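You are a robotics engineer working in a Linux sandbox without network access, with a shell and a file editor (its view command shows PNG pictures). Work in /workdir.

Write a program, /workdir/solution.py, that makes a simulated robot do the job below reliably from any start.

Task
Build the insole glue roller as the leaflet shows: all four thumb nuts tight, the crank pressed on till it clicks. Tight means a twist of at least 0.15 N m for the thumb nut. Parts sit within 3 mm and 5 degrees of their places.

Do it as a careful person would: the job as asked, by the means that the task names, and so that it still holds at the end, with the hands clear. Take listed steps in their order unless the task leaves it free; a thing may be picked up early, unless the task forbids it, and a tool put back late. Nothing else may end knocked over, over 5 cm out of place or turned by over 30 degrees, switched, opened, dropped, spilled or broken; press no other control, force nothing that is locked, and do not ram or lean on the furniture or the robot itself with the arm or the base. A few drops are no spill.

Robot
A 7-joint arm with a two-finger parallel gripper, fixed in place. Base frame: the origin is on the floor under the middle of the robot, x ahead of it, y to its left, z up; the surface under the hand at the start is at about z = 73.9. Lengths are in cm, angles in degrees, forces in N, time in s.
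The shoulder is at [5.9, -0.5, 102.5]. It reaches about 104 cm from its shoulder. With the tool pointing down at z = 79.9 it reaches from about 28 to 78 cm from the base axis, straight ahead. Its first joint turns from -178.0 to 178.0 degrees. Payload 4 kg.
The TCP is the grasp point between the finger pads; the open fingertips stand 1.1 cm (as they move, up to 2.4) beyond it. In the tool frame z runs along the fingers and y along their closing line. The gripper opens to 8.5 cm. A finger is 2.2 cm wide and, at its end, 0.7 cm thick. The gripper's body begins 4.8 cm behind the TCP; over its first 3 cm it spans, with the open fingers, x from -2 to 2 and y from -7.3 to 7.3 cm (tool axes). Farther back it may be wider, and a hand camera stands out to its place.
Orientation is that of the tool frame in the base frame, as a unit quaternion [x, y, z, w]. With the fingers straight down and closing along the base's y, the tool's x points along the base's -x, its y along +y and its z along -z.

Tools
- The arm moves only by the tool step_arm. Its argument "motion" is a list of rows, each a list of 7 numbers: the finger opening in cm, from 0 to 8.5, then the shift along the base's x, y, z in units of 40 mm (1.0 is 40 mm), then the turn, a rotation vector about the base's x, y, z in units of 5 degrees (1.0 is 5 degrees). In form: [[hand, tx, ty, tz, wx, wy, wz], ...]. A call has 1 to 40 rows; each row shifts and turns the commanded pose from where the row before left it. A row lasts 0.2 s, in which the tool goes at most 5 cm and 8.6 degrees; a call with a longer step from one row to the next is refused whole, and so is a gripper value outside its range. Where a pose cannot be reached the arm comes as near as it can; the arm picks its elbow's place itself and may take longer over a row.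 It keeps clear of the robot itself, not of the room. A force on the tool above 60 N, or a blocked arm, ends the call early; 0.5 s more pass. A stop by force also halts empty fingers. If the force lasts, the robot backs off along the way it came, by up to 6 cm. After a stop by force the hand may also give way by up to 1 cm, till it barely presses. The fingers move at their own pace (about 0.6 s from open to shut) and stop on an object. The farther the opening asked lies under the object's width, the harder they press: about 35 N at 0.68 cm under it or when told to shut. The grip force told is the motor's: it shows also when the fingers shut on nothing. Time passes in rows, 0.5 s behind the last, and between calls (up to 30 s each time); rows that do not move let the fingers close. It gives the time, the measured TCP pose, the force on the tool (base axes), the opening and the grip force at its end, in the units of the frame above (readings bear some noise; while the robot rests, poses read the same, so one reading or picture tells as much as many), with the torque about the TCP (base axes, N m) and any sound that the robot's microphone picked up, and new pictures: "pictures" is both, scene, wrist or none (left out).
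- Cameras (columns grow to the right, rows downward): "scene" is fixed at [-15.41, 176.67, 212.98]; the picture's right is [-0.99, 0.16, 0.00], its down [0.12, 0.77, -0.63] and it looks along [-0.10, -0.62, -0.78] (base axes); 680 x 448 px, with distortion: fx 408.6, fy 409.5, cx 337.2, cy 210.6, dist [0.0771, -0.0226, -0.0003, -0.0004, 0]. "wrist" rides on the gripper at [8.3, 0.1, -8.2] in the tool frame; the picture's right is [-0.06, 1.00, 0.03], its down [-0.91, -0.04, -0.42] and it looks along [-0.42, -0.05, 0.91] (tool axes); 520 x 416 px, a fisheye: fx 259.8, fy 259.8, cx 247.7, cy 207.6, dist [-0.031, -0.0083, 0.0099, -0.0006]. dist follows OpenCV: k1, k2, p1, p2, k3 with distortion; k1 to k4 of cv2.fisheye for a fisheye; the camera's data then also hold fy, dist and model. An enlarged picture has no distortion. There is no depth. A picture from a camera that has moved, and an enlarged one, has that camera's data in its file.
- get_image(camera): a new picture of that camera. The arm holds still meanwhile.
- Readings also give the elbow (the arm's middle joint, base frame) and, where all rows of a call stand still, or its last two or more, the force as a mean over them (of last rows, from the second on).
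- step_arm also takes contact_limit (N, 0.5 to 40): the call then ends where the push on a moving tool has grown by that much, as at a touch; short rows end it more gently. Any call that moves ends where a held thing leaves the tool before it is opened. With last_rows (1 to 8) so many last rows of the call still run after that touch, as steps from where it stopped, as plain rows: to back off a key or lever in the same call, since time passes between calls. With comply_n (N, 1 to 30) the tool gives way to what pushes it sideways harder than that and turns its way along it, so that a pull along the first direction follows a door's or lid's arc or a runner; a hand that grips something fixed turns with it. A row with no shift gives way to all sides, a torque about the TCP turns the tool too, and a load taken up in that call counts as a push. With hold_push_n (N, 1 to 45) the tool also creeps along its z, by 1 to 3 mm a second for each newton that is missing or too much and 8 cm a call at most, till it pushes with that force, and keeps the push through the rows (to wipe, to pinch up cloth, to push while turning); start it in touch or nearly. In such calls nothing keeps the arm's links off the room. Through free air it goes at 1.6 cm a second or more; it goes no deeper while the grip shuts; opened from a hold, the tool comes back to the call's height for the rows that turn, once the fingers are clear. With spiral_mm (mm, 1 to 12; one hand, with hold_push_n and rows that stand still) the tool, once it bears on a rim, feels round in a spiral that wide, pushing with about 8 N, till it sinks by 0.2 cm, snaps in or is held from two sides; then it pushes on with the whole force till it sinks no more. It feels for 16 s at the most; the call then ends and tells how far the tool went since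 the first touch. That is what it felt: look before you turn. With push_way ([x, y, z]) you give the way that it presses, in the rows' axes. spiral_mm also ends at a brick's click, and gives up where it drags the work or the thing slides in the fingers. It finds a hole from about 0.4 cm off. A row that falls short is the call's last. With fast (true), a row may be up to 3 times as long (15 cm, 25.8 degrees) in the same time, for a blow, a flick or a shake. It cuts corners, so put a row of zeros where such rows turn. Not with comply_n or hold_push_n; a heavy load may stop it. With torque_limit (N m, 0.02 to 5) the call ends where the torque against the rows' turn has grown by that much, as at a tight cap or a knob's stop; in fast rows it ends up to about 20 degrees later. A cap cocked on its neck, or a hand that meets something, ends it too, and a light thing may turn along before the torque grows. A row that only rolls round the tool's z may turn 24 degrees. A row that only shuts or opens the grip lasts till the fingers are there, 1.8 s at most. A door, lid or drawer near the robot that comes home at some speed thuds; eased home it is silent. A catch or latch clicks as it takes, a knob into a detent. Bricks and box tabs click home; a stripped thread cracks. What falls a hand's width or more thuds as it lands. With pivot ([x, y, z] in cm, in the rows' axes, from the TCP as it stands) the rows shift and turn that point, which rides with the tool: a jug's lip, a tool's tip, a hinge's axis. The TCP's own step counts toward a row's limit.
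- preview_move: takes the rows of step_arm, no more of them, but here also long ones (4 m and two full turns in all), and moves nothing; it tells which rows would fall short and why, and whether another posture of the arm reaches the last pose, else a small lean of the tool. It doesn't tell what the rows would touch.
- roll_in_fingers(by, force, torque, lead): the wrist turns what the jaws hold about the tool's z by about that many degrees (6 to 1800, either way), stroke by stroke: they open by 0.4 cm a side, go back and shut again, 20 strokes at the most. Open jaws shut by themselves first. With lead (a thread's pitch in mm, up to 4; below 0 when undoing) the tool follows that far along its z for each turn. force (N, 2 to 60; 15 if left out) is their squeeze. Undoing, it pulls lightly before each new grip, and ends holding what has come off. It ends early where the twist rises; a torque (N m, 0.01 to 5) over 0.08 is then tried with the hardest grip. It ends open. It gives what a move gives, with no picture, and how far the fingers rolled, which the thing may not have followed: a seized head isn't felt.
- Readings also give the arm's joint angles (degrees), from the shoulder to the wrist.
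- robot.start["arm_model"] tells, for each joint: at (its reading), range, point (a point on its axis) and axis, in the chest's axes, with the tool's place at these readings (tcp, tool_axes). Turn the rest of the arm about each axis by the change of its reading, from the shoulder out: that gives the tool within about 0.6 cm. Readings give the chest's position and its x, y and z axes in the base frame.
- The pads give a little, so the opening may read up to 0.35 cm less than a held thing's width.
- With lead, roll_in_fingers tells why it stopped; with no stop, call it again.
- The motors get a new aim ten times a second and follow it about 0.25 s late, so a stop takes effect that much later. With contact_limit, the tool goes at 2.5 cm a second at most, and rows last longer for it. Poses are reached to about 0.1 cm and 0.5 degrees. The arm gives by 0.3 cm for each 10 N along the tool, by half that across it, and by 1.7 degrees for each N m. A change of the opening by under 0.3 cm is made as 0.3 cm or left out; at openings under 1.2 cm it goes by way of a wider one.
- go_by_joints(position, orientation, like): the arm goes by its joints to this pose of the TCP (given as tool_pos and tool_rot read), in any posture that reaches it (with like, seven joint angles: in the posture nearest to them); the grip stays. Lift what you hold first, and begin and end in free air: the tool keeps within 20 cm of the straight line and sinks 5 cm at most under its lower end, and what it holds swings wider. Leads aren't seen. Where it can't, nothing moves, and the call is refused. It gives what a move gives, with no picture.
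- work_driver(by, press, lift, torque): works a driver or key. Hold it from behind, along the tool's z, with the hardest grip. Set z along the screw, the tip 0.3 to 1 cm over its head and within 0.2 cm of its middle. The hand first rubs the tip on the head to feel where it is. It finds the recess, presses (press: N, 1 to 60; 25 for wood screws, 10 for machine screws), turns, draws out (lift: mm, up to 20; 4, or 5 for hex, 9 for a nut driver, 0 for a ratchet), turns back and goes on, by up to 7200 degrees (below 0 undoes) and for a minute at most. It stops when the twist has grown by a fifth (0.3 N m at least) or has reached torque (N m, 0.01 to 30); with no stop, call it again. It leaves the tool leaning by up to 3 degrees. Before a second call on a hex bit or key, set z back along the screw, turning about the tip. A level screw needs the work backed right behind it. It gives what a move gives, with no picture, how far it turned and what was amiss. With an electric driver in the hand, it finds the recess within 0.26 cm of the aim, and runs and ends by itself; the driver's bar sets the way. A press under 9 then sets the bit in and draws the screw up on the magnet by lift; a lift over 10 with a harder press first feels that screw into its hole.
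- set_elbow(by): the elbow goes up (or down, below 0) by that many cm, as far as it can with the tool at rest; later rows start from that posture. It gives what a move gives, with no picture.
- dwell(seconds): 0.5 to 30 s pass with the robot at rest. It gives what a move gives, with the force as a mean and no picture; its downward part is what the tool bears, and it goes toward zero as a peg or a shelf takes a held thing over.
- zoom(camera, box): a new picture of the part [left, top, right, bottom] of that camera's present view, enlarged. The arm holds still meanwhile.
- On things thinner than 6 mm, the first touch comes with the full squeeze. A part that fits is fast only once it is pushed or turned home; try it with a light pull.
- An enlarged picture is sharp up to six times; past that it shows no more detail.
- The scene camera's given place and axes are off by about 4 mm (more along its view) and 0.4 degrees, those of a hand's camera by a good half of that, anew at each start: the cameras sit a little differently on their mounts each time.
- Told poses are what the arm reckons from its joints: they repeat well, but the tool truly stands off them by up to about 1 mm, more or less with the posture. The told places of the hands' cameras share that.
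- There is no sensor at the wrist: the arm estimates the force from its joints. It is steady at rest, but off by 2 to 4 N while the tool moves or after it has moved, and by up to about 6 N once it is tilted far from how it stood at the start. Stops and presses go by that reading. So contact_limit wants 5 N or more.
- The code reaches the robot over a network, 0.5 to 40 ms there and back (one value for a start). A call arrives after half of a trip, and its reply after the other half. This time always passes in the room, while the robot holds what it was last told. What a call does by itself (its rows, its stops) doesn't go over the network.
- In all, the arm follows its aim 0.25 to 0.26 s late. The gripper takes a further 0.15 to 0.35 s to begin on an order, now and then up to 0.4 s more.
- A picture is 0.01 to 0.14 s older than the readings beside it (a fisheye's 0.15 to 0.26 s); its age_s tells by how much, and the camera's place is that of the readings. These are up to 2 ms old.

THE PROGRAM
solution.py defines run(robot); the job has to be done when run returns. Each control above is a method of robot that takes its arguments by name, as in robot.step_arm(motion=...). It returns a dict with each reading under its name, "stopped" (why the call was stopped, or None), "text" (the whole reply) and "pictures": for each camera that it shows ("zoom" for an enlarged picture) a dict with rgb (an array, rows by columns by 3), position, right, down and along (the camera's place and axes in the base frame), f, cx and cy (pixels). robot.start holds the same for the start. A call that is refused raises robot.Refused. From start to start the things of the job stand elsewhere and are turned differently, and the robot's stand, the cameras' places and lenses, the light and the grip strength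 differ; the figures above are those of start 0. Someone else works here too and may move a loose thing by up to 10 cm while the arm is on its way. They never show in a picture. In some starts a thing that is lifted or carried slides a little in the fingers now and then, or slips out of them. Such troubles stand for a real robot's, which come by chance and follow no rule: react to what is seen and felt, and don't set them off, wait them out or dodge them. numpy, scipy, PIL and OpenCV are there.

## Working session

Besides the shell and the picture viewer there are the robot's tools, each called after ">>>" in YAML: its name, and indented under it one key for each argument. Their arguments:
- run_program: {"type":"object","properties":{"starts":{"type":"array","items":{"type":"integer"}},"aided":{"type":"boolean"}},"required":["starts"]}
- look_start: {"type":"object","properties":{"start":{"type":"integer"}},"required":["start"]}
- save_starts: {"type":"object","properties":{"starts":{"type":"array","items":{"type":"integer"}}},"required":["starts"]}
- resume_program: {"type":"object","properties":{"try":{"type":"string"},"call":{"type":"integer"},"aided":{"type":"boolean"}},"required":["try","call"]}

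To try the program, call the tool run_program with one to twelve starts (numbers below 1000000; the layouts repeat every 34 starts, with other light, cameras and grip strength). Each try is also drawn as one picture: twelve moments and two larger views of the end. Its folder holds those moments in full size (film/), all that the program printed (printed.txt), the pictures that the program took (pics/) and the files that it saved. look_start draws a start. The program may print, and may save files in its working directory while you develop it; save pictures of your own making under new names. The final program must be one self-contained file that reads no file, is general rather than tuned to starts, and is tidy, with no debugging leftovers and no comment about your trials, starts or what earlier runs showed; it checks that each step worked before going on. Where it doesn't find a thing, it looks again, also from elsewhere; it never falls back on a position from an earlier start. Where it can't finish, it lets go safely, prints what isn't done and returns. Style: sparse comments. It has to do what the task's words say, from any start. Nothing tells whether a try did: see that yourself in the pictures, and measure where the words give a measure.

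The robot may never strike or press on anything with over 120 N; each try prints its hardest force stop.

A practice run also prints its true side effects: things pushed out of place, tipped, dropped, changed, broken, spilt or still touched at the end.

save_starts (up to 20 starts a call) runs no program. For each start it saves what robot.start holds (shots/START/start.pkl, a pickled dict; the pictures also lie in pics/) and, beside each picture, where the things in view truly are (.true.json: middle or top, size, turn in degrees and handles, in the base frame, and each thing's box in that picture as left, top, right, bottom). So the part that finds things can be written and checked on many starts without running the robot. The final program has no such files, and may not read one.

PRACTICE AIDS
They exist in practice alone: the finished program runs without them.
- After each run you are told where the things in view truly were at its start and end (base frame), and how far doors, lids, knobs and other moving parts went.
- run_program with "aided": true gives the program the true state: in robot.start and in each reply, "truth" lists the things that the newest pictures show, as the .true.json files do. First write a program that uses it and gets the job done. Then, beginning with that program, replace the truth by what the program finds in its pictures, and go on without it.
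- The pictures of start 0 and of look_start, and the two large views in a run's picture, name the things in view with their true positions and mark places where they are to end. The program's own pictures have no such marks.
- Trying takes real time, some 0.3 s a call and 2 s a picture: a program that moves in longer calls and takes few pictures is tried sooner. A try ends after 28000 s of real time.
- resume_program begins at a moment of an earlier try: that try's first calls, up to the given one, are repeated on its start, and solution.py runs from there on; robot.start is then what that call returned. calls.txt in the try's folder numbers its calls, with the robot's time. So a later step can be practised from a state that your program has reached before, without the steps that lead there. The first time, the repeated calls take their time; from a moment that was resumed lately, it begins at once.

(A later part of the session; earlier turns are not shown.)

```bash
cd /workdir && cat src/60_eyes.py; cat tools/b.sh tools/devwrap.py; cat tmp/drop.py tmp/noroll.py tmp/putback.py
```

```text
# ---------------------------------------------------------------- looking about

class Scout:
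    """Carries the camera over the table and keeps the bench up to date."""

    def __init__(self, robot):
        self.arm, self.bench = Arm(robot), Bench(TABLE_ABOUT)
        self.planner = Planner(self.arm, self.bench)
        self.load = self.grip = self.seen = self.origin = None
        self.bench.explored.add(np.vstack([circle(0 * Z, 30), circle(self.arm.aim[:3, 3], 8)]))

    def outline(self):
        """Points all over the hand and its load, in the tool's frame."""
        points = hand_shape(round(self.arm.grip, 1)).hull
        return np.vstack([points, apply(inv(self.grip.pose), self.load.shape.skin)]) if self.load else points

    def raised(self, pose, height=OVER_POSTS):
        """The pose, raised till the hand and its load are at least so high above the table."""
        lowest = apply(self.arm.leaned(pose), self.outline())[:, 2].min()
        return shift(max(0, self.bench.table + height - lowest) * Z) @ pose

    def route(self, goal, laps=0):
        """A load is carried low, so that it cannot fall far, and rises only over what stands in the way."""
        arm, skyline, points = self.arm, self.bench.skyline(), self.outline()
        path = arm.swing(arm.aim, goal, 3, laps) if self.load else arm.swing(self.raised(arm.aim), goal, 4, laps)
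        for pose, _ in itertools.product(path, range(2)):
            placed = apply(arm.leaned(pose), points)
            lift = (skyline(placed) + HEADROOM - placed[:, 2]).max()
            pose[2, 3] += lift if self.load else max(lift, 0)
        index = np.arange(len(path))
        heights = (np.array(path)[:, 2, 3] - 7 * np.abs(index - index[:, None])).max(1)
        path = [shift((z - pose[2, 3]) * Z) @ pose for z, pose in zip(heights, path)]
        lifted = shift((path[0] - arm.aim)[2, 3] * Z) @ arm.aim
        return line(arm.aim, lifted, 2.5) + path + line(path[-1], goal, 3) + [goal] * 2

    def travel(self, goal, height=OVER_POSTS):
        """Goes to so high above goal, over the posts and the leaflet."""
        arm, goal = self.arm, self.raised(goal, height)
        if arm.contorted and not self.load:
            arm.follow(line(arm.aim, self.raised(arm.aim, OVER_LEAFLET), 3))
            arm.straighten()
        path = self.route(goal)
        if abs(arm.twist(goal)) > 140 and not arm.can_follow(path):
            other_way = self.route(goal, -np.sign(arm.twist(goal)))
            path = other_way if arm.can_follow(other_way) else path
        arm.go(path)
        arm.settle()

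    def camera_at(self, eye, yaw, tilt):
        pose = hand_pose(eye, yaw, tilt) @ shift(-self.arm.mount[:3, 3])
        for _ in range(3):
            pose = shift(-self.bench.overhang(apply(pose, hand_shape(OPEN).hull))) @ pose
        return pose

    def station(self, azimuth, distance, height=42, tilt=18):
        """Puts the camera above a place on the table; a place near the robot is seen from a little farther out."""
        out = np.clip(distance, 47, 78)
        eye = self.arm.shoulder * (X + Y) + out * heading(azimuth) + (self.bench.table + height) * Z
        self.arm.grip = OPEN
        self.travel(self.camera_at(eye, azimuth, tilt + 1.3 * (distance - out)))

    def polar(self, point):
        return self.arm.azimuth(point), norm((point - self.arm.shoulder)[:2])

    def find_base(self):
        first = self.arm.azimuth(self.arm.aim[:3, 3])
        for distance, swing in itertools.product((52, 66, 42), (0, 25, -25, 50, -50, 75, -75)):
            with suppress(Trouble):
                self.station(first + swing, distance)
            patch = Patch(self.arm.look(), self.bench.table, [])
            self.bench.explore(patch)
            if any(self.measure_base(thing.pose) for thing in patch.explain({base: [np.eye(4)]})):
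                return
        raise Trouble("the base is not to be seen")

    def measure_base(self, pose):
        """Takes the camera's true mount from views round the base, and the table's height from a touch on it."""
        arm, bench = self.arm, self.bench
        azimuth, distance = self.polar(pose[:3, 3])
        self.station(azimuth, min(distance + 6, 70), 44, 24)
        wide, close = arm.look(), arm.zoom(apply(pose, BASE.hull), 20)
        pose = max((fit([close], BASE, pose @ turn(spin * Z, BASE.centre), (5, 5, 2, 0, 0, 20),
                        reaches=(1.2, 0.9, 0.6, 0.4, 0.25, 0.15)) for spin in (0, 180)),
                   key=partial(close.support, BASE))
        bench.explore(Patch(wide, pose[2, 3], []))
        score, *sheet = find_leaflet(wide, pose[:3, 3], azimuth)
        bench.leaflet = [sheet] if score > 0.35 else []
        pictures = []
        for side in azimuth + np.array([135, 45, -45, -135]):
            self.travel(hand_pose(apply(pose, 24 * Z) + 2 * heading(side), side))
            pictures.append(arm.zoom(apply(pose, BASE.hull)))
        change, pose = calibrate(pictures, pose)
        if np.mean([picture.support(BASE, pose) for picture in pictures]) < 0.6:
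            return False
        arm.mount, bench.table, arm.grip = arm.mount @ change, pose[2, 3], 0.0
        touch = min((pose @ hand_pose((PLATE + fingertip(0)) * Z, yaw) for yaw in (0, 180)),
                    key=lambda tool: abs(arm.twist(tool)))
        self.travel(touch)
        arm.lower(touch, slow=1.0, beyond=0.9, limit=6)
        error = arm.touch_height() - touch[2, 3]
        arm.move(self.raised(touch))
        if abs(error) > 0.75:
            return False
        arm.mount, bench.table = shift(-error * Z) @ arm.mount, bench.table + error
        bench.add(Thing(base, shift(error * Z) @ pose, bench.table))
        return True

    def relocate(self, thing):
        """Takes a close look at a thing and corrects its pose. Tells whether it is still about there."""
        kind, others = thing.kind, self.bench.bodies(thing.centre, 14, thing)
        picture = self.arm.zoom(thing.hull, 22)
        spins = np.outer([0] if kind.round_in(thing.pose) else (0, -3, 3, -6, 6, -10, 10), Z)
        coarse = picture.search(kind.shape, thing.pose, lattice(0.23, X, Y), spins, 0.35, others)[1]
        poses = [refine(picture, kind, start, others) for start in (thing.pose, coarse)]
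        scores = [picture.support(kind.shape, pose, others, 0.15) for pose in poses]
        if max(scores) > SURE:
            before, thing.pose = thing.centre, poses[np.argmax(scores)]
            thing.checked &= norm(thing.centre - before) < 0.7
        return max(scores) > SURE

    def observe(self, fallen=()):
        """Checks the things in view and looks into what is unexplained. Tells whether anything has changed."""
        bench, picture = self.bench, self.arm.look()
        before = {thing: thing.centre for thing in bench.things}
        for thing in before:
            shape, others = thing.kind.shape, bench.bodies(thing.centre, 14, thing) + bench.leaflet
            in_view = picture.shows(apply(thing.pose, shape.probes), others).mean() > 0.6
            if in_view and thing.kind.seats and angle(thing.centre - picture.eye, -Z) < 50:
                if picture.support(shape, thing.pose, others, 0.4) < 0.55 and not self.relocate(thing):
                    bench.things.remove(thing)
        for outline in bench.strangers(picture)[:14]:
            near = outline.mean(0)
            unexplained = picture.shows(outline + 0.6 * Z, bench.bodies(near, 14)).mean() > 0.3
            if unexplained and any(map(bench.missing, KINDS)):
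                bench.identify(self.arm.zoom(outline, 20), near, [kind for kind in fallen if bench.missing(kind)])
        return len(before) != len(bench.things) or any(norm(t.centre - before.get(t, 0)) > 0.4 for t in bench.things)

    def examine(self, kind, near):
        """Looks at a place from several sides for a part in any attitude. Tells whether there is one."""
        arm, bench, views, pictures = self.arm, self.bench, [], []
        sides = arm.azimuth(near) + np.arange(-150, 151, 30)
        poses = [self.camera_at(near + 17 * heading(side) + 27 * Z, side, -13) for side in sides]
        poses = [pose for pose in poses if arm.reaches(pose, -6)] or poses[:2] + poses[-2:]
        arm.grip = OPEN
        for pick in np.unique(np.rint(np.linspace(0, len(poses) - 1, 4)).astype(int)):
            with suppress(Trouble):
                self.travel(poses[pick])
            wide = arm.look()
            stain, unknown = bench.stain(wide, kind)
            places = wide.on_level(np.argwhere(shrunk(stain, 4))[:, ::-1], near[2])
            places = places[norm(places - near, axis=1) < kind.shape.radius + 5 + 0.4 * (near[2] - bench.table)]
            if len(places):
                views.append((wide, stain, unknown))
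                pictures.append(arm.zoom(places, 15 + 3 * kind.shape.radius))
        if len(views) > 1:
            poses = swarm(views, kind.shape, near, bench.relief(bench.table, 1, 2))
            thing = likeliest(pictures, kind, poses, bench.table, bench.bodies(near, 16))
            log('  examined', kind.name, near, len(views), thing.centre, angle(thing.pose[:3, 2], Z), thing.score)
            if thing.score > SURE:
                bench.add(thing)
                return True
        return False

    def survey(self, kinds, first=()):
        """Goes from one view of the table to the next, as long as a thing of these kinds is missing."""
        middle = self.arm.azimuth(self.bench.base.centre)
        places = [*map(self.polar, first)] + [(middle + swing, distance) for swing, distance in (
            (0, 46), (30, 46), (-33, 46), (-30, 68), (0, 68), (30, 68), (16, 38), (-16, 38), (-55, 38), (-52, 60),
            (-42, 78), (-16, 78), (16, 78), (52, 60), (60, 38))]
        for place in places:
            if any(map(self.bench.missing, kinds)):
                with suppress(Trouble):
                    self.station(*place)
                yield

    def take_stock(self):
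        for _ in self.survey(KINDS):
            self.observe()
        for thing in self.bench.things:
            thing.checked = True

    def search(self, kind):
        """Looks for a lost part, which may lie on any face, on other things or on the base."""
        bench, tried = self.bench, []
        for _ in self.survey([kind], [self.arm.aim[:3, 3], bench.base.centre]):
            self.observe([kind])
            picture = bench.missing(kind) and self.arm.look()
            for outline in bench.blots(picture, bench.stain(picture, kind)[0])[:3] if picture else ():
                ray = np.linspace(outline.mean(0), picture.eye, 26)
                near = ray[5 if any(map(bench.on_base, ray[:9])) else 1]
                if bench.missing(kind) and all(norm(near - other) > 5 for other in tried):
                    tried.append(near)
                    self.examine(kind, near)


#!/bin/sh
cd /workdir; cat src/*.py tools/devwrap.py ${1:-tmp/exp.py} > solution.py; cd tmp && python ../solution.py; rm -f log.txt
# ---- dev only: logging of calls, pictures and state
import pickle as _pk, time as _tm, os as _os
np.set_printoptions(precision=2,suppress=True,linewidth=200)
cv2.setNumThreads(1)
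_LOG=open('log.txt','a',buffering=1); _N=[0]; _PICS={}
def log(*a): print(f'[{_N[0]}]',*[round(float(x),2) if isinstance(x,(float,np.floating)) else x for x in a],file=_LOG)
def d6(a,b): return np.r_[(inv(a)@b)[:3,3],turn_between(np.eye(4),inv(a)@b)]
_call=Arm.call
def _c(self,control,**k):
    r=_call(self,control,**k); _N[0]+=1
    if control=='zoom':
        p=self.picture(r['pictures']['zoom']); _pk.dump((_N[0],p.pose,p.f,p.centre,self.opening,p.blockers[0][1]),open('pics.pkl','ab'))
    extra=[l for l in r['text'].split('\n') if l.split(':')[0] not in ('time_s','tool_pos','tool_rot','force','torque','opening','gripper_force','joint angles','elbow','chest position','chest axes',"joints allow a turn about the tool's z of")]
    if control!='zoom': print(_N[0],control,len(k.get('motion',())),{a:b for a,b in k.items() if a!='motion'},r.get('time_s'),r.get('tool_pos'),r.get('force'),r.get('torque'),r.get('opening'),r.get('gripper_force'),r.get('joint angles'),' | '.join(extra)[:400],file=open('trace.txt','a'))
    return r
Arm.call=_c
def snap(s,name='state'):
    b=s.bench
    _pk.dump(dict(n=_N[0],table=b.table,things=[(t.kind.name,t.pose,t.score) for t in b.things],built=[(k.name,[i for i,x in enumerate(k.seats) if x is seat][0]) for k,seat in b.built],leaflet=[(2*sh.high[0],p) for sh,p in b.leaflet],cells=b.cells.astype(np.int16),occupied=b.occupied.corners,origin=s.origin,explored=b.explored.corners,mount=s.arm.mount,told=s.arm.told_mount,lens={k:v for k,v in s.arm.lens.items() if k!='rgb'},shoulder=s.arm.shoulder,links=(s.arm.upper,s.arm.fore,s.arm.hand),aim=s.arm.aim,armgrip=s.arm.grip,load=s.load and s.load.name,grip=s.grip and tuple(s.grip),seen=s.seen,reading={k:v for k,v in s.arm.reading.items() if k not in('pictures','truth')}),open(name+'.pkl','ab'))
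_id=Bench.identify
def _i(self,picture,near,fallen):
    t=_tm.time(); old=list(self.things); _id(self,picture,near,fallen); log('  identify',near[:2],[(x.kind.name,round(float(x.score),2)) for x in self.things if x not in old],'dropped' if any(x not in self.things for x in old) else '',_tm.time()-t)
Bench.identify=_i
def restore(s,f,n=None):
    sts=[]
    with open(f,'rb') as h:
        with suppress(EOFError):
            while True: sts.append(_pk.load(h))
    st=[x for x in sts if n is None or x['n']==n][-1]; KN={k.name:k for k in KINDS+(stand,)}; b=s.bench; _N[0]=st['n']
    b.table=st['table']; b.things=[Thing(KN[n],p,st["table"],c,True) for n,p,c in st['things']]; b.built=[(KN[n],KN[n].seats[i]) for n,i in st['built']]; b.leaflet=[(leaflet_shape(w),p) for w,p in st['leaflet']]; b.cells=st['cells'].astype(float); b.explored.add(st.get('explored',np.vstack([circle(0*Z,30),b.ground]+[circle(t.centre,7) for t in b.things]))); b.occupied.add(st.get('occupied',np.vstack([circle(t.centre,1) for t in b.things])))
    a=s.arm; a.mount=st['mount']; a.aim=st['aim']; a.grip=st['armgrip']; s.load=KN.get(st['load']); s.grip=st['grip'] and Grip(*st['grip']); a.reading=st['reading']; s.seen=st.get('seen'); s.origin=st.get('origin')
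class Resumed:
    def __init__(self,robot,run): self._r=robot; self.start=_pk.load(open(f'/workdir/runs/{run}/start.pkl','rb')); keep_start(self)
    def __getattr__(self,k): return getattr(self._r,k)
def keep_start(robot): _pk.dump(dict(robot.start),open('start.pkl','wb'))
_bi=Builder.build_in
def _b(self,kind):
    snap(self); log('SNAP',self.arm.reading['time_s']); _bi(self,kind)
Builder.build_in=_b
_run=run
def resume(robot,r,n):
    s=Builder(Resumed(robot,r)); restore(s,f'/workdir/runs/{r}/state.pkl',n); return s
def tr(a,name):
    r=a.robot.get_image(camera='wrist'); _N[0]+=1
    return [(t['centre'],t.get('yaw'),t['tilt']) for t in r['truth'] if name in t['name']]
def run(robot): keep_start(robot); _run(robot)
import re as _re
_S=int(_re.search(r'start(\d+)',_os.getcwd()).group(1)) if 'start' in _os.getcwd() else 0
_rng=np.random.default_rng(_S+SEED)
_tv=Scout.travel; _last=[None]; _cnt=Counter()
def _t(self,goal,height=OVER_POSTS):
    a=self.arm
    if self.load and _last[0] is not self.seen:
        _last[0]=self.seen; key=(self.load.name,len(self.bench.built))
        if not _cnt[key] and _rng.random()<P.get(self.load.name.split()[0],P['*']):
            _cnt[key]+=1
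            path=self.route(self.raised(goal,height)); n=int(2+_rng.random()*(len(path)-3)*FRAC)
            a.go(path[:n]); harsh=_rng.random()<HARSH and not self.load.rolls
            if harsh:
                p=turn(_rng.uniform(35,60)*heading(a.azimuth(a.aim[:3,3])+_rng.choice([0,180])+_rng.uniform(-25,25)),a.aim[:3,3])@a.aim
                h=apply(a.aim,self.outline())[:,2].min()-self.bench.table
                with suppress(Trouble): _tv(self,p,max(h,8))
                a.grip=OPEN; a.follow([a.aim]*5)
            else:
                a.grip=min(OPEN,self.grip.width+1.5); a.follow((path[n:]+[path[-1]]*5)[:5])
            log('DROPPED',self.load.name,'harsh' if harsh else '',a.aim[:3,3]-self.bench.table*Z,'on base' if self.bench.on_base(a.aim[:3,3]) else '')
            raise Trouble('injected drop')
        _cnt[key]+=1
    _tv(self,goal,height)
Scout.travel=_t
def truth_near(s,kind,at):
    t=sorted(tr(s.arm,kind.name),key=lambda t:norm(np.array(t[0])-at))[:1]
    return t and (np.array(t[0][0]),t[0][1],t[0][2])
_ex=Scout.examine
def _e(self,kind,near):
    snap(self,'exam'); t=_tm.process_time(); ok=_ex(self,kind,near); tt=truth_near(self,kind,near); log('  TRUTH',tt,'cpu',_tm.process_time()-t)
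    _pk.dump((_N[0],kind.name,near,tt),open('examtruth.pkl','ab'))
    return ok
Scout.examine=_e
class _Done(Exception): pass
_roll=Arm.roll; _tighten=Builder.tighten
def _r(self,by,torque): _roll(self,40,torque); raise _Done
def _tg(self,seat):
    try: _tighten(self,seat)
    except _Done: self.let_go(0.2)
Arm.roll=_r; Builder.tighten=_tg
_aim=Builder.aim_at_seat; _pb=set(); _rng2=np.random.default_rng(_S+77)
def _a(self,stop):
    r=_aim(self,stop); k=self.load.name
    if k not in _pb and _S>1000:
        _pb.add(k)
        if _rng2.random()<(.4 if self.load.shape.radius>4.5 else .1): raise Trouble('forced put-back '+k)
    return r
Builder.aim_at_seat=_a
```

```bash
cd /workdir && cat tmp/t11.py | head -50; cat tools/ed.py; cat tmp/t9.py | head -40; cat tools/ev.sh; cat tmp/t_mc.py
```

```text
exec(open('/workdir/tools/off.py').read())
import re
tot=0; S=Counter()
for d in sorted(glob.glob('/workdir/runs/02[1-9]_*')+glob.glob('/workdir/runs/019_*')):
    if not glob.glob(d+'/state.pkl'): continue
    b=bench_of(loadall(d+'/state.pkl')[0]); T={int(l.split()[0]):l for l in open(d+'/trace.txt')}; cur=None; out=[]
    for l in open(d+'/log.txt'):
        n=int(l[1:l.index(']')])
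        if ' direct ' in l or ' RELAY ' in l: cur=l.split('] ')[1].split(' direct')[0].split(' RELAY')[0]; tilt=float(l.split('tilt')[1].split('drop')[0].split()[-1]); k=0
        if ' left ' in l and 'want' in l:
            if k==0: tot+=1
            v=l.split(); bad=float(v[2])>float(v[4])+.9
            S[cur[:9] if cur=='buffer sleeve' else 'other','tilted' if tilt>25 else 'upright',min(k,1),bad]+=1; k+=1
        if 'TROUBLE' in l and 'left the tool' in l:
            p=np.array(eval(re.search(r'\[[-\d., ]+\]',T[n].split('}',1)[1]).group(0))); out.append('%s d%.0f h%.0f'%(cur[:9],norm((p-b.base.centre)[:2]),p[2]-b.table))
    if out: print(d.split('/')[-1],out)
print(tot); print(sorted(S.items()))
import glob
def F(f): return f if '/' in f else glob.glob(f'/workdir/src/{f}*')[0]
def sub(f,*pairs):
    f=F(f); s=open(f).read()
    for a,b in zip(pairs[::2],pairs[1::2]):
        assert s.count(a)==1,(f,a,s.count(a)); s=s.replace(a,b)
    open(f,'w').write(s)
def cut(f,a,b,new):
    f=F(f); s=open(f).read(); i=s.index(a); j=s.index(b,i+1) if b else len(s)
    open(f,'w').write(s[:i]+new+s[j:])
import sys; part=int(sys.argv[1]); sys.argv[1]='x'
exec(open('/workdir/tmp/t_mc.py').read())
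for f in sorted(glob.glob('/workdir/runs/02[234]_*/state.pkl'))[part::2]:
    s=int(f.split('start')[1].split('/')[0])
    if s==730: continue
    b=bench_of(loadall(f)[0]); pl=Planner(Arm(FakeRobot(s%34)),b); out=[]; nsp=[len(pl.free_spots(k,b.base.centre)) for k in (trough,bottom_bearing,feed_plate)]
    for kind in ORDER:
        while b.open_seats(kind):
            if not b.all(kind): out.append('no '+kind.name); b.built.append((kind,b.open_seats(kind)[0])); continue
            for i in range(4):
                p=pl.next_move(b.all(kind)) or pl.make_room(b.all(kind)[0])
                if not p: break
                if any(p.place.target is x for x in kind.seats): break
                out.append('r:'+kind.name[:6]); p.pick.target.pose=p.place.target
            if not p or i==3: out.append('FAIL '+kind.name); b.things.remove(b.all(kind)[0]); b.built.append((kind,b.open_seats(kind)[0])); continue
            if p.cost>7: out.append('%s %.1f'%(kind.name[:6],p.cost))
            b.things.remove(p.pick.target); b.built.append((kind,p.place.target))
    print(s,''.join(map(str,nsp)),*out,end=' | ',flush=True)
#!/bin/sh
grep -E "DROPPED|SHOVE|TROUBLE [^i]|examined|TRUTH|RELAY$2" /workdir/runs/$1/log.txt | sed -e 's/array//; s/  */ /g; s/cost.* w / w /' | awk '/TRUTH/{sub(/^\[[0-9]*\]/,""); printf " %s",$0; next}{printf "\n%s",$0}' | cut -c1-190
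exec(open('/workdir/tools/off.py').read())
from scipy.spatial import ConvexHull
def stable(kind):
    pts=rng.uniform(kind.shape.low,kind.shape.high,(20000,3)); com=pts[kind.shape.contains(pts)].mean(0); d=unit(rng.normal(size=3)-Z*.7)
    h=lambda d:((kind.shape.hull-com)@d.T).max(0)
    for s in np.geomspace(.12,.002,150):
        c=np.vstack([d,unit(d+rng.normal(size=(30,3))*s/2)]); d=c[h(c).argmin()]
    return kind.lying(unit(np.cross(d,-Z))*angle(d,-Z))
def chain(pl,th):
    ch=[]
    for i in range(9):
        p=pl.next_move([th]) or pl.make_room(th)
        if not p:
            s=pl.shove(th); ch.append('shove' if s else 'NONE')
            if not s: break
            way=unit(s[1][:3,3]-s[0][:3,3]); oth=pl.bench.points(th)
            for k in range(24):
                if clearance(oth,[(th.kind.shape,shift(.2*way)@th.pose)])>0: th.pose=shift(.2*way)@th.pose
            continue
        d=any(p.place.target is s for s in th.kind.seats)
        ch.append(f"{'D' if d else 'r' if p.pick.target is th else 'aside'}{angle(p.pick.tool[:3,2],-Z):.0f}/{angle(p.place.tool[:3,2],-Z):.0f}w{p.grip.width}")
        if d: break
        p.pick.target.pose=p.place.target
    return ch
RUNS=sorted(glob.glob('/workdir/runs/02[23]_*/state.pkl'))
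def case(seed):
    global rng; rng=np.random.default_rng(seed)
    f=RUNS[rng.integers(len(RUNS))]; s=int(f.split('start')[1].split('/')[0]); st=loadall(f); st=st[rng.integers(len(st))]; b=bench_of(st)
    kind=next(k for k in ORDER if b.open_seats(k))
    if not b.all(kind): return
    th=b.all(kind)[rng.integers(len(b.all(kind)))]; b.things.remove(th); rest=stable(kind); P=b.points()
    for i in range(400):
        p=th.centre+(b.base.centre-th.centre)*rng.random()**2+rng.normal(size=3)*5; p[2]=b.table; pose=shift(p)@turn(rng.uniform(0,360)*Z)@rest
        if 1.2>clearance(P,[(kind.shape,pose)])>0.05 and clearance(apply(pose,kind.shape.skin),b.bodies())>0.05 and norm(b.ground-p,axis=1).min()<3: break
    else: return
    nb=min(b.things,key=lambda t:clearance(apply(pose,kind.shape.skin),t.bodies,50)); g=clearance(apply(pose,kind.shape.skin),nb.bodies,50)
    th.pose=pose; b.things.append(th); return Planner(Arm(FakeRobot(s%34)),b),th,(nb.kind.name if g<1.5 else 'leaflet',round(float(g),1))
if sys.argv[1]=='480':
    for st in loadall('/workdir/runs/023_start480/state.pkl')[-1:]:
        b=bench_of(st); th=b.all(bottom_bearing)[0]; th.pose=shift(33.12,-26.42,b.table)@turn(-22*Z)@bottom_bearing.rests[1]; print(chain(Planner(Arm(FakeRobot(4)),b),th))
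    b=bench_of(loadall('/workdir/runs/023_start400/state.pkl')[-1]); p=Planner(Arm(FakeRobot(26)),b).to_seat(b.all(crank)); print(p and (p.grip.cost,p.pick.cost,p.place.cost,p.grip.width))
elif sys.argv[1].isdigit():
  T0=time.time()
  for seed in range(int(sys.argv[1]),10**6):
    if time.time()-T0>520: break
    c=case(seed)
    if not c: continue
    t=time.time(); pl,th,nb=c; pose=th.pose; ch=chain(pl,th)
    print(len(ch),seed,th.kind.name,np.round(pose[2,:3],1),'r',round(norm(pose[:2,3]-(6,0))),*nb,*ch,round(time.time()-t),flush=True)
```

```bash
cd /workdir && cat src/30_vision.py src/40_scan.py
```

```text
# ---------------------------------------------------------------- pictures

def disc(radius):
    return cv2.getStructuringElement(cv2.MORPH_ELLIPSE, (2 * radius + 1,) * 2)


def grown(mask, by):
    return cv2.dilate(mask.astype(np.uint8), disc(by)) > 0


def shrunk(mask, by):
    return ~grown(~mask, by)


class Picture:
    """An image with its camera's pose (x right, y down, z along the view) and what blocks the view."""

    def __init__(self, rgb, pose, f, centre, fisheye=None, blockers=()):
        self.rgb, self.pose, self.f, self.centre = rgb, pose, f, np.array(centre, float)
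        self.fisheye, self.blockers = fisheye, list(blockers)
        self.size = np.array(rgb.shape[1::-1])

    @property
    def eye(self):
        return self.pose[:3, 3]

    def project(self, points):
        local = (points - self.eye) @ self.pose[:3, :3]
        if self.fisheye is None:
            return self.centre + self.f * local[..., :2] / np.maximum(local[..., 2:], 1e-3)
        off = np.hypot(local[..., :1], local[..., 1:2]) + 1e-9
        theta = np.arctan2(off, local[..., 2:])
        bent = theta * np.polyval([*self.fisheye[::-1], 1], np.minimum(theta, 1.3) ** 2)
        return self.centre + self.f * bent * local[..., :2] / off

    def on_level(self, pixels, z):
        rays = np.c_[(pixels - self.centre) / self.f, np.ones(len(pixels))] @ self.pose[:3, :3].T
        return self.eye + rays * (z - self.eye[2]) / np.minimum(rays[:, 2:], -0.3)

    def lookup(self, image, pixels):
        at = np.clip(np.rint(pixels), 0, self.size - 1).astype(int)
        return image[at[..., 1], at[..., 0]]

    def shows(self, points, others=()):
        pixels = self.project(points)
        seen = ((pixels > 3) & (pixels < self.size - 4)).all(1)
        for shape, pose in [*self.blockers, *others]:
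            back = inv(pose)
            seen[seen] = ~shape.hides(apply(back, points[seen]), apply(back, self.eye), 0.08)
        return seen

    def edges_of(self, shape, pose, others=()):
        """Visible edge points, their directions, and the directions across them as seen."""
        points, directions = shape.edges(apply(inv(pose), self.eye))
        points, directions = apply(pose, points), directions @ pose[:3, :3].T
        seen = self.shows(points, others)
        points, directions = points[seen], directions[seen]
        return points, directions, unit(np.cross(directions, points - self.eye))

    def silhouette(self, shape, pose):
        mask = np.zeros(self.rgb.shape[:2], np.uint8)
        for corners in shape.corners:
            points = apply(pose, corners)
            if ((points - self.eye) @ self.pose[:3, 2]).min() < 1:
                points = np.vstack([points + t * (corner - points) for corner in points[:8] for t in spaced(0, 1, 0.05)])
                points = points[(points - self.eye) @ self.pose[:3, 2] > 1]
            if len(points):
                cv2.fillConvexPoly(mask, cv2.convexHull(np.rint(self.project(points)).astype(np.int32)), 1)
        return mask > 0

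    def pixel_size(self, point):
        return max((point - self.eye) @ self.pose[:3, 2], 0.7 * norm(point - self.eye)) / self.f

    @cached_property
    def smooth(self):
        return cv2.GaussianBlur(self.rgb.astype(np.float32), (0, 0), 1.0)

    @cached_property
    def unblocked(self):
        mask = cv2.rectangle(np.ones(self.rgb.shape[:2], np.uint8), (0, 0), tuple(self.size - 1), 0, 5) > 0
        for body in self.blockers:
            mask &= ~grown(self.silhouette(*body), int(self.f / 70))
        return mask

    def colours(self, ground=NO_POINTS):
        """Masks of the table and of the parts' colours, judged against the table's own colour at the ground points."""
        level = np.log(cv2.GaussianBlur(self.smooth, (0, 0), 1.0) + 10)
        slope = np.hypot(cv2.Sobel(level, cv2.CV_32F, 1, 0), cv2.Sobel(level, cv2.CV_32F, 0, 1)).max(2) / 8
        even = ~grown(slope > max(0.012, 3 * np.percentile(slope, 30)), 2)
        labels = cv2.connectedComponents(even.astype(np.uint8), connectivity=4)[1]
        samples = self.project(ground[self.shows(ground)])
        if len(samples) < 30:
            sizes = np.bincount(labels[even], np.exp(3 * level.mean(2))[even], 1)
            tones, regions = level[labels == sizes.argmax()], np.flatnonzero(sizes > 0.15 * sizes.max())
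        else:
            tones, regions = self.lookup(level, samples), self.lookup(labels, samples)
        level = level - np.median(tones, 0)
        red, blue, light = level[..., 0] - level[..., 1], level[..., 2] - level[..., 1], level.mean(2)
        plain = (np.abs(blue - red) < 0.09) & (np.abs(light + 0.2) < 0.45)
        bare = grown(np.isin(labels, regions) & even, 4) & plain
        grey = (np.abs(red + 0.04) < 0.15) & (np.abs(blue - 0.12) < 0.19) & ~bare
        return {"bare": bare, "plain": plain, "wood": ~bare, "grey": grey,
                "steel": grey & (light > -0.5), "black": grey & (light < -0.5),
                "green": (red < -0.14) & (blue < -0.7 * red),
                "blue": (blue > 0.2) & (blue - red > 0.36),
                "red": red + 0.3 * np.minimum(blue, 0) > 0.24,
                "brass": (blue < -0.15) & (red + 0.5 * blue < 0.2)}

    @cached_property
    def edge_distances(self):
        """For eight directions, each pixel's distance to the nearest edge that runs that way."""
        level = np.log(self.smooth + 30) * 1000
        gx, gy = cv2.Sobel(level, cv2.CV_32F, 1, 0), cv2.Sobel(level, cv2.CV_32F, 0, 1)
        strongest = (gx * gx + gy * gy).argmax(2)[..., None]
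        gx, gy = (np.take_along_axis(g, strongest, 2)[..., 0] for g in (gx, gy))
        floor = max(45.0, 2.6 * float(np.median(np.hypot(gx, gy))))
        edge = cv2.Canny(gx.astype(np.int16), gy.astype(np.int16), floor, 1.8 * floor, L2gradient=True) > 0
        way = (np.arctan2(gy, gx) + np.pi / 2) * 8 / np.pi
        return np.array([cv2.distanceTransform((~edge | (np.abs((way - k + 4) % 8 - 4) > 1.1)).astype(np.uint8),
                                               cv2.DIST_L2, 3) for k in range(8)])

    def agreement(self, points, directions, tolerance, offsets=((0, 0, 0),)):
        """How well edge points lie on the picture's edges, from 0 to 1, for each offset."""
        if len(points) < 12:
            return np.zeros(len(offsets))
        run = self.project(points + 0.05 * directions) - self.project(points)
        way = np.rint(np.arctan2(run[:, 1], run[:, 0]) * 8 / np.pi).astype(int) % 8
        at = np.clip(np.rint(self.project(points + np.asarray(offsets)[:, None])), 0, self.size - 1).astype(int)
        tolerance = max(2.5, tolerance / self.pixel_size(points.mean(0)))
        off = np.minimum(self.edge_distances[way, at[..., 1], at[..., 0]] / tolerance, 1)
        return (1 - off ** 2).mean(1)

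    def support(self, shape, pose, others=(), tolerance=0.1):
        return float(self.agreement(*self.edges_of(shape, pose, others)[:2], tolerance)[0])

    def search(self, shape, pose, offsets, turns, tolerance, others=()):
        """The best of the given offsets and turns of a pose."""
        points, directions, _ = self.edges_of(shape, pose, others)
        best = (0, pose)
        for vector in turns:
            change = turn(vector, apply(pose, shape.centre))
            scores = self.agreement(apply(change, points), directions @ change[:3, :3].T, tolerance, offsets)
            if scores.max() > best[0]:
                best = (scores.max(), shift(offsets[scores.argmax()]) @ change @ pose)
        return best

    def misfit(self, shape, pose, reach, others=()):
        """Edge points, the directions across them, how far off the seen edges lie, and weights."""
        points, directions, across = self.edges_of(shape, pose, others)
        if not len(points):
            return points, across, np.zeros(0), np.zeros(0)
        pixel = self.pixel_size(points.mean(0))
        count = int(np.clip(reach / pixel / 0.7, 4, 30))
        step = max(reach / count, 0.7 * pixel)
        ticks = np.arange(-count - 2, count + 3) * step
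        at = self.project(points)
        sideways = (self.project(points + 0.01 * across) - at) / 0.01
        lengthways = (self.project(points + 0.01 * directions) - at) / 0.01 * min(1.5 * pixel, 0.08)
        grid = at[:, None] + ticks[:, None] * sideways[:, None]
        profile = sum(cv2.remap(self.smooth, (grid + k * lengthways[:, None]).astype(np.float32), None,
                                cv2.INTER_CUBIC, borderMode=cv2.BORDER_REPLICATE) for k in (-1, 0, 1)) / 3
        slope = norm(profile[:, 2:] - profile[:, :-2], axis=2) * pixel / (2 * step)
        slope /= profile.mean((1, 2))[:, None] + 30
        before, here, after = slope[:, :-2], slope[:, 1:-1], slope[:, 2:]
        strength = here ** 2 / (here ** 2 + 0.025 ** 2) * (here >= before) * (here > after)
        merit = strength * here ** 0.25 * np.exp(-(ticks[2:-2] / ticks[-3]) ** 2)
        pick = np.arange(len(points)), merit.argmax(1)
        fraction = (after - before)[pick] / (2 * np.maximum((2 * here - before - after)[pick], 1e-9))
        return points, across, ticks[2:-2][pick[1]] + np.clip(fraction, -1, 1) * step, strength[pick]


ON_TABLE = (5, 5, 0, 0, 0, 60)


def robust_step(rows, errors, weights, scale, slack, moved=0):
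    """Least squares that ignores outliers; slack is how far each unknown is expected to be off."""
    slack = np.maximum(slack, 1e-6)
    step = np.zeros(rows.shape[1])
    for width in (2 * scale, scale, scale):
        w = weights / (1 + ((errors - rows @ step) / width) ** 2) ** 2 / 0.06 ** 2
        step = np.linalg.solve(rows.T @ (rows * w[:, None]) + np.diag(slack ** -2.0),
                               rows.T @ (w * errors) - moved / slack ** 2)
    return step


def motion_rows(points, across, centre, axes):
    return np.c_[across @ axes, np.radians(np.cross(points - centre, across)) @ axes]


def fit(pictures, shape, pose, slack=ON_TABLE, axes=np.eye(3), reaches=(0.3, 0.15, 0.08, 0.08), others=()):
    """Moves a pose, within slack along and about the axes, till the shape's edges match the pictures."""
    moved = np.zeros(6)
    for reach in reaches:
        points, across, errors, weights = map(np.concatenate,
                                              zip(*(p.misfit(shape, pose, reach, others) for p in pictures)))
        if len(points) < 12:
            break
        centre = apply(pose, shape.centre)
        scale = max(reach / 2, pictures[0].pixel_size(centre))
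        step = robust_step(motion_rows(points, across, centre, axes), errors, weights, scale, slack, moved)
        pose = shift(axes @ step[:3]) @ turn(axes @ step[3:], centre) @ pose
        moved += step
    return pose


def calibrate(pictures, pose):
    """Finds the base's pose and how the camera truly sits on the hand from views all round the base."""
    told, change, moved = [picture.pose for picture in pictures], np.eye(4), np.zeros(10)
    for reach in (0.9, 0.7, 0.5, 0.35, 0.25, 0.15, 0.1, 0.08, 0.08):
        found = []
        for picture in pictures:
            points, across, errors, weights = picture.misfit(BASE, pose, reach)
            found.append((np.c_[-motion_rows(points, across, picture.eye, picture.pose[:3, :3]),
                                motion_rows(points, across, pose[:3, 3], np.eye(3))[:, [0, 1, 2, 5]]], errors, weights))
        step = robust_step(*map(np.concatenate, zip(*found)), reach / 2,
                           (0.3, 0.3, 0.01, 0.3, 0.3, 0.3, 1, 1, 1, 3), moved)
        moved += step
        change = change @ shift(step[:3]) @ turn(step[3:6])
        pose = shift(step[6:9]) @ turn(step[9] * Z, pose[:3, 3]) @ pose
        for picture, camera in zip(pictures, told):
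            picture.pose = camera @ change
    return change, pose


def lattice(step, *spans):
    """All sums of multiples of the span vectors' directions, within their lengths."""
    ticks = [np.outer(np.arange(-int(norm(s) / step), int(norm(s) / step) + 1) * step, unit(s)) for s in spans]
    points = np.zeros((1, 3))
    for tick in ticks:
        points = (points[:, None] + tick).reshape(-1, 3)
    return points[np.argsort(norm(points, axis=1), kind="stable")]


# ---------------------------------------------------------------- finding things

SURE = 0.52


@dataclass(eq=False)
class Thing:
    """A thing is checked when there is no doubt on which face it lies."""
    kind: Kind
    pose: np.ndarray
    table: float
    score: float = 1.0
    checked: bool = False

    @property
    def centre(self):
        return apply(self.pose, self.kind.shape.centre)

    @property
    def hull(self):
        return apply(self.pose, self.kind.shape.hull)

    @property
    def hung(self):
        return bool(self.kind is crank and self.pose[2, 2] > 0.9 and self.pose[2, 3] > self.table + 4)

    @property
    def draw(self):
        return self.hung * self.kind.draw * self.pose[:3, 0]

    @property
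    def bodies(self):
        return [(self.kind.shape, self.pose)] + [(STAND, self.pose @ STAND_UNDER_CRANK)] * self.hung


def refine(picture, kind, pose, others=()):
    slack = (5, 5, 0, 0, 0, 0 if kind.round_in(pose) else 60)
    pose = fit([picture], kind.shape, pose, slack, reaches=(0.45, 0.25, 0.12, 0.08), others=others)
    if kind is ribbed_roller:
        here, there = (picture.support(LONG_SHAFT, end) if picture.shows(apply(end, LONG_SHAFT.hull)).all() else 0.4
                       for end in (pose, pose @ turn(180 * Z)))
        return pose @ turn(180 * Z) if there > here + 0.15 else pose
    return pose


class Patch:
    """A part of a picture that is yet to be explained by things on the table."""

    def __init__(self, picture, table, known, ground=NO_POINTS):
        self.picture, self.table, self.colours = picture, table, picture.colours(ground)
        seen = np.vstack([np.argwhere(self.colours["bare"])[:, ::-1],
                          picture.project(ground[(ground - picture.eye) @ picture.pose[:3, 2] > 10])])
        hull = cv2.convexHull(seen.astype(np.int32))
        on_table = cv2.fillConvexPoly(np.zeros(picture.rgb.shape[:2], np.uint8), hull, 1)
        self.view, self.others = grown(on_table, 4) & picture.unblocked, []
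        self.rule_out(known)

    def outline(self, bodies):
        """What the bodies cover; the rollers may still lie in front of the cradle."""
        masks = [self.picture.silhouette(shape, pose) & ~(self.colours["grey"] & (shape is CRADLE))
                 for shape, pose in bodies]
        return np.any(masks + [np.zeros_like(self.view)], 0)

    def rule_out(self, bodies):
        self.view = self.view & ~grown(self.outline(bodies), 3)
        self.others = self.others + bodies

    def likeness(self, kind, pose):
        """From 0 to 1: the part's edges are there, its colour fills it and the table surrounds it."""
        inside, colour = self.picture.silhouette(kind.shape, pose), self.colours[kind.colour]
        whole = inside | self.outline(Thing(kind, pose, self.table).bodies)
        border = int(0.25 / self.picture.pixel_size(pose[:3, 3])) + 2
        around = grown(whole, 2 * border) & ~grown(whole, border) & self.view
        if (inside & self.view).sum() <= 0.25 * inside.sum() or not around.any():
            return 0.0
        filled = min(1, colour[inside & self.view].mean() / 0.7)
        alone = 1 if kind.rolls else min(1, 0.55 + 0.75 * self.colours["plain"][around].mean())
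        return self.picture.support(kind.shape, pose, self.others, 0.12 + kind.shape.radius / 60) * filled * alone

    def match(self, kind, rest, blob):
        """The thing, turned and shifted from rest, that explains a blob of its colour best."""
        picture, shape, step = self.picture, kind.shape, np.clip(kind.shape.radius / 16, 0.2, 0.6)
        rest = shift(self.table * Z - apply(rest, shape.centre) * (X + Y)) @ rest
        places = picture.on_level(np.argwhere(blob)[:, ::-1], apply(rest, shape.centre)[2]) * (X + Y)
        places = np.unique(np.rint(places[::3] / step), axis=0) * step
        weight = (grown(blob, 2) * 1.0 + blob + ~self.view * 1.3).clip(0, 2) / 2
        poses = [turn(yaw * Z) @ rest
                 for yaw in np.arange(0, 360 / kind.spins if abs(rest[2, 2]) > 0.9 else 360, max(4, 30 / shape.radius))]
        fills = np.array([picture.lookup(weight, picture.project(places[:, None] + apply(pose, shape.probes))).mean(1)
                          for pose in poses])
        found = []
        for pose, fill, good in zip(poses, fills, fills > max(0.65, fills.max() - 0.2)):
            if good.any():
                middle = places[fill.argmax()]
                points, directions, _ = picture.edges_of(shape, shift(middle) @ pose, self.others * (kind is cradle))
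                few = slice(None, None, len(points) // 150 + 1)
                scores = picture.agreement(points[few], directions[few], 1.2 * step, places[good] - middle) * fill[good]
                found.append((scores.max(), shift(places[good][scores.argmax()]) @ pose))
        found.sort(key=lambda f: -f[0])
        poses = [refine(picture, kind, pose, self.others) for score, pose in found[:4]
                 if score > max(0.3, 0.8 * found[0][0])]
        things = [Thing(kind, pose, self.table, self.likeness(kind, pose)) for pose in poses]
        return max(things, key=lambda t: t.score, default=None)

    def matches(self, kind, rests):
        side = np.sort(np.ptp(kind.shape.corners[0], axis=0)) * self.picture.f / (self.picture.eye[2] - self.table)
        mask = cv2.morphologyEx((self.colours[kind.colour] & self.view).astype(np.uint8), cv2.MORPH_OPEN, np.ones((3, 3)))
        _, labels, stats, _ = cv2.connectedComponentsWithStats(grown(mask, 2).astype(np.uint8))
        for label, rest in itertools.product(1 + np.flatnonzero(stats[1:, 4] > 0.25 * side[0] * side[2]), rests):
            thing = self.match(kind, rest, labels == label)
            if thing and thing.score > SURE:
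                bulk = self.picture.project(apply(thing.pose, kind.shape.corners[0]))
                if self.picture.lookup(self.picture.unblocked, bulk).mean() > (0.7 if kind is base else 0.85):
                    yield thing

    def explain(self, rests):
        """Yields things till none fits any more; of two that overlap, the larger and likelier one wins."""
        for _ in range(3):
            found = [thing for kind in rests for thing in self.matches(kind, rests[kind])]
            taken, accepted = np.zeros_like(self.view), []
            for thing in sorted(found, key=lambda t: -t.score - 0.03 * t.kind.shape.radius * (t.kind is not cradle)):
                outline = self.outline(thing.bodies) & self.view
                if (taken & outline).sum() < 0.1 * outline.sum():
                    accepted.append(thing)
                taken |= outline
            if not accepted:
                return
            self.rule_out([body for thing in accepted for body in thing.bodies])
            yield from accepted


def swarm(views, shape, near, relief):
    """Poses of any attitude in which a shape keeps within the stains of all (picture, stain, unknown) views."""
    def distances(mask):
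        return cv2.distanceTransform((~mask).astype(np.uint8), cv2.DIST_L2, 3)

    def misses(centres, attitudes, size):
        placed = centres[:, None] + points @ attitudes.transpose(0, 2, 1)
        gaps = np.array([view[0].lookup(far, view[0].project(placed)) for view, far in zip(views, outside)]) / size
        above = placed[..., 2] - relief(placed)
        sunk, afloat = np.clip(-above / size, 0, 2).mean(1), np.maximum(above.min(1) - POST_TOP, 0)
        return np.log1p((gaps + (0, 0.5)).min(3)).mean((0, 2)) + sunk + afloat

    rng = np.random.default_rng(int(1000 * norm(near)))
    points = np.vstack([scattered(shape.skin, shape.centre, 30), shape.probes[:10]]) - shape.centre
    outside = [np.dstack([*map(distances, masks)]) * picture.pixel_size(near) for picture, *masks in views]
    centres = near + rng.normal(size=(1600, 3)) * (2, 2, 5) * rng.uniform(0, 1.5, (1600, 1))
    attitudes = Rotation.from_quat(rng.normal(size=(1600, 4))).as_matrix()
    for size, keep in (1.2, 600), (0.7, 200), (0.4, 60), (0.2, 30), (0.1, 16):
        cost = misses(centres, attitudes, size)
        for _ in range(int(25 / np.sqrt(size))):
            steps = rng.normal(size=(2, len(cost), 3)) * rng.uniform(0, size, (2, len(cost), 1))
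            trial = centres + steps[0], Rotation.from_rotvec(1.5 * steps[1] / shape.radius).as_matrix() @ attitudes
            new = misses(*trial, size)
            better = new < cost
            centres[better], attitudes[better], cost[better] = trial[0][better], trial[1][better], new[better]
        centres, attitudes = (values[np.argsort(cost)[:keep]] for values in (centres, attitudes))
    vectors = Rotation.from_matrix(attitudes).as_rotvec(degrees=True)
    return [shift(centre) @ turn(vector) @ shift(-shape.centre) for centre, vector in zip(centres, vectors)]


def likeliest(pictures, kind, poses, table, others):
    """The thing, from about these poses or turned over, that accounts best for the edges in the pictures."""
    def fitted(pose):
        return fit(pictures, shape, pose, (1, 1, 1, 15, 15, 15), reaches=(0.6, 0.35, 0.2, 0.1), others=others)

    def evidence(pose):
        edges = [picture.edges_of(shape, pose, others)[:2] for picture in pictures]
        room = min(clearance(apply(pose, shape.probes), others), apply(pose, shape.hull)[:, 2].min() - table)
        seen = sum(len(e[0]) * (picture.agreement(*e, 0.1)[0] - 0.4) for picture, e in zip(pictures, edges))
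        return seen + 150 * min(0, room + 0.2)

    shape, middle, rng = kind.shape, kind.shape.probes.mean(0), np.random.default_rng(0)
    jolts = [shift(rng.normal(0, 0.7, 3)) @ turn(rng.normal(0, 60 / shape.radius, 3), middle) for _ in range(12)]
    overturns = [turn(spin * Z, middle) @ turn(vector, middle)
                 for spin in (0, 180) for vector in (0 * Y, 90 * Y, 180 * Y, -90 * Y, 90 * X, -90 * X)]
    best = max(map(fitted, poses), key=evidence)
    for changes in jolts, overturns, turns(X, 18) if kind is crank else jolts:
        best = max([best] + [fitted(best @ change) for change in changes], key=evidence)
    score = np.median([picture.support(shape, best, others, 0.15) for picture in pictures])
    up = max(kind.ups @ best[:3, :3].T, key=lambda v: v[2])
    level = turn(unit(np.cross(up, Z)) * angle(up, Z), apply(best, middle)) @ best
    height = apply(level, shape.hull)[:, 2].min() - table
    lying = angle(up, Z) < 11 and abs(height) < 0.25
    return Thing(kind, shift(-height * Z) @ level if lying else best, table, score * (evidence(best) > 0), True)


def find_leaflet(picture, work, facing):
    """Searches behind the work for the leaflet: a ruled sheet that leans back, with two dark drawings at its foot."""
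    def spots(*spans):
        return np.vstack([spaced((x0, 0, z0), (x1, 0, z1), 0.04) for x0, z0, x1, z1 in spans])

    grid, found = lattice(1.0, 22 * X, 15 * Y) + 22 * Y, []
    inked = picture.smooth.mean(2) < 0.68 * cv2.dilate(picture.smooth.mean(2), np.ones((61, 61)))
    signs = [(inked, spots((0.23, 0.055, 0.39, 0.055), (0.22, 0.07, 0.22, 0.17), (0.4, 0.07, 0.4, 0.17),
                           (0.23, 0.17, 0.39, 0.17), (0.01, 0.16, 0.1, 0.08))),
             (picture.colours()["bare"],
              spots((-0.5, -0.05, 0.5, -0.05), (-0.54, 0, -0.54, 0.25), (0.54, 0, 0.54, 0.25)))]
    for width, yaw in itertools.product(range(37, 50, 2), np.arange(facing - 130, facing - 49, 4)):
        shape, pose = leaflet_shape(width), shift(work) @ turn(yaw * Z) @ turn(-30 * X)
        offsets, scores = apply(turn(yaw * Z), grid), np.ones(len(grid))
        for (mask, points), floor, keep in zip(signs, (0.2, 0.6), (60, 30)):
            pixels = picture.project(offsets[:, None] + apply(pose, width * points))
            scores = scores * (floor + picture.lookup(mask, pixels).mean(1)) / (floor + 1)
            offsets, scores = offsets[np.argsort(-scores)[:keep]], -np.sort(-scores)[:keep]
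        edges = picture.agreement(*picture.edges_of(shape, shift(offsets[0]) @ pose)[:2], 1.1, offsets - offsets[0])
        best = np.argmax(scores * edges)
        pose = fit([picture], shape, shift(offsets[best]) @ pose, reaches=(1.0, 0.7, 0.5))
        found.append((scores[best] * picture.support(shape, pose, tolerance=0.8), shape, pose))
    return max(found, key=lambda f: f[0])
```

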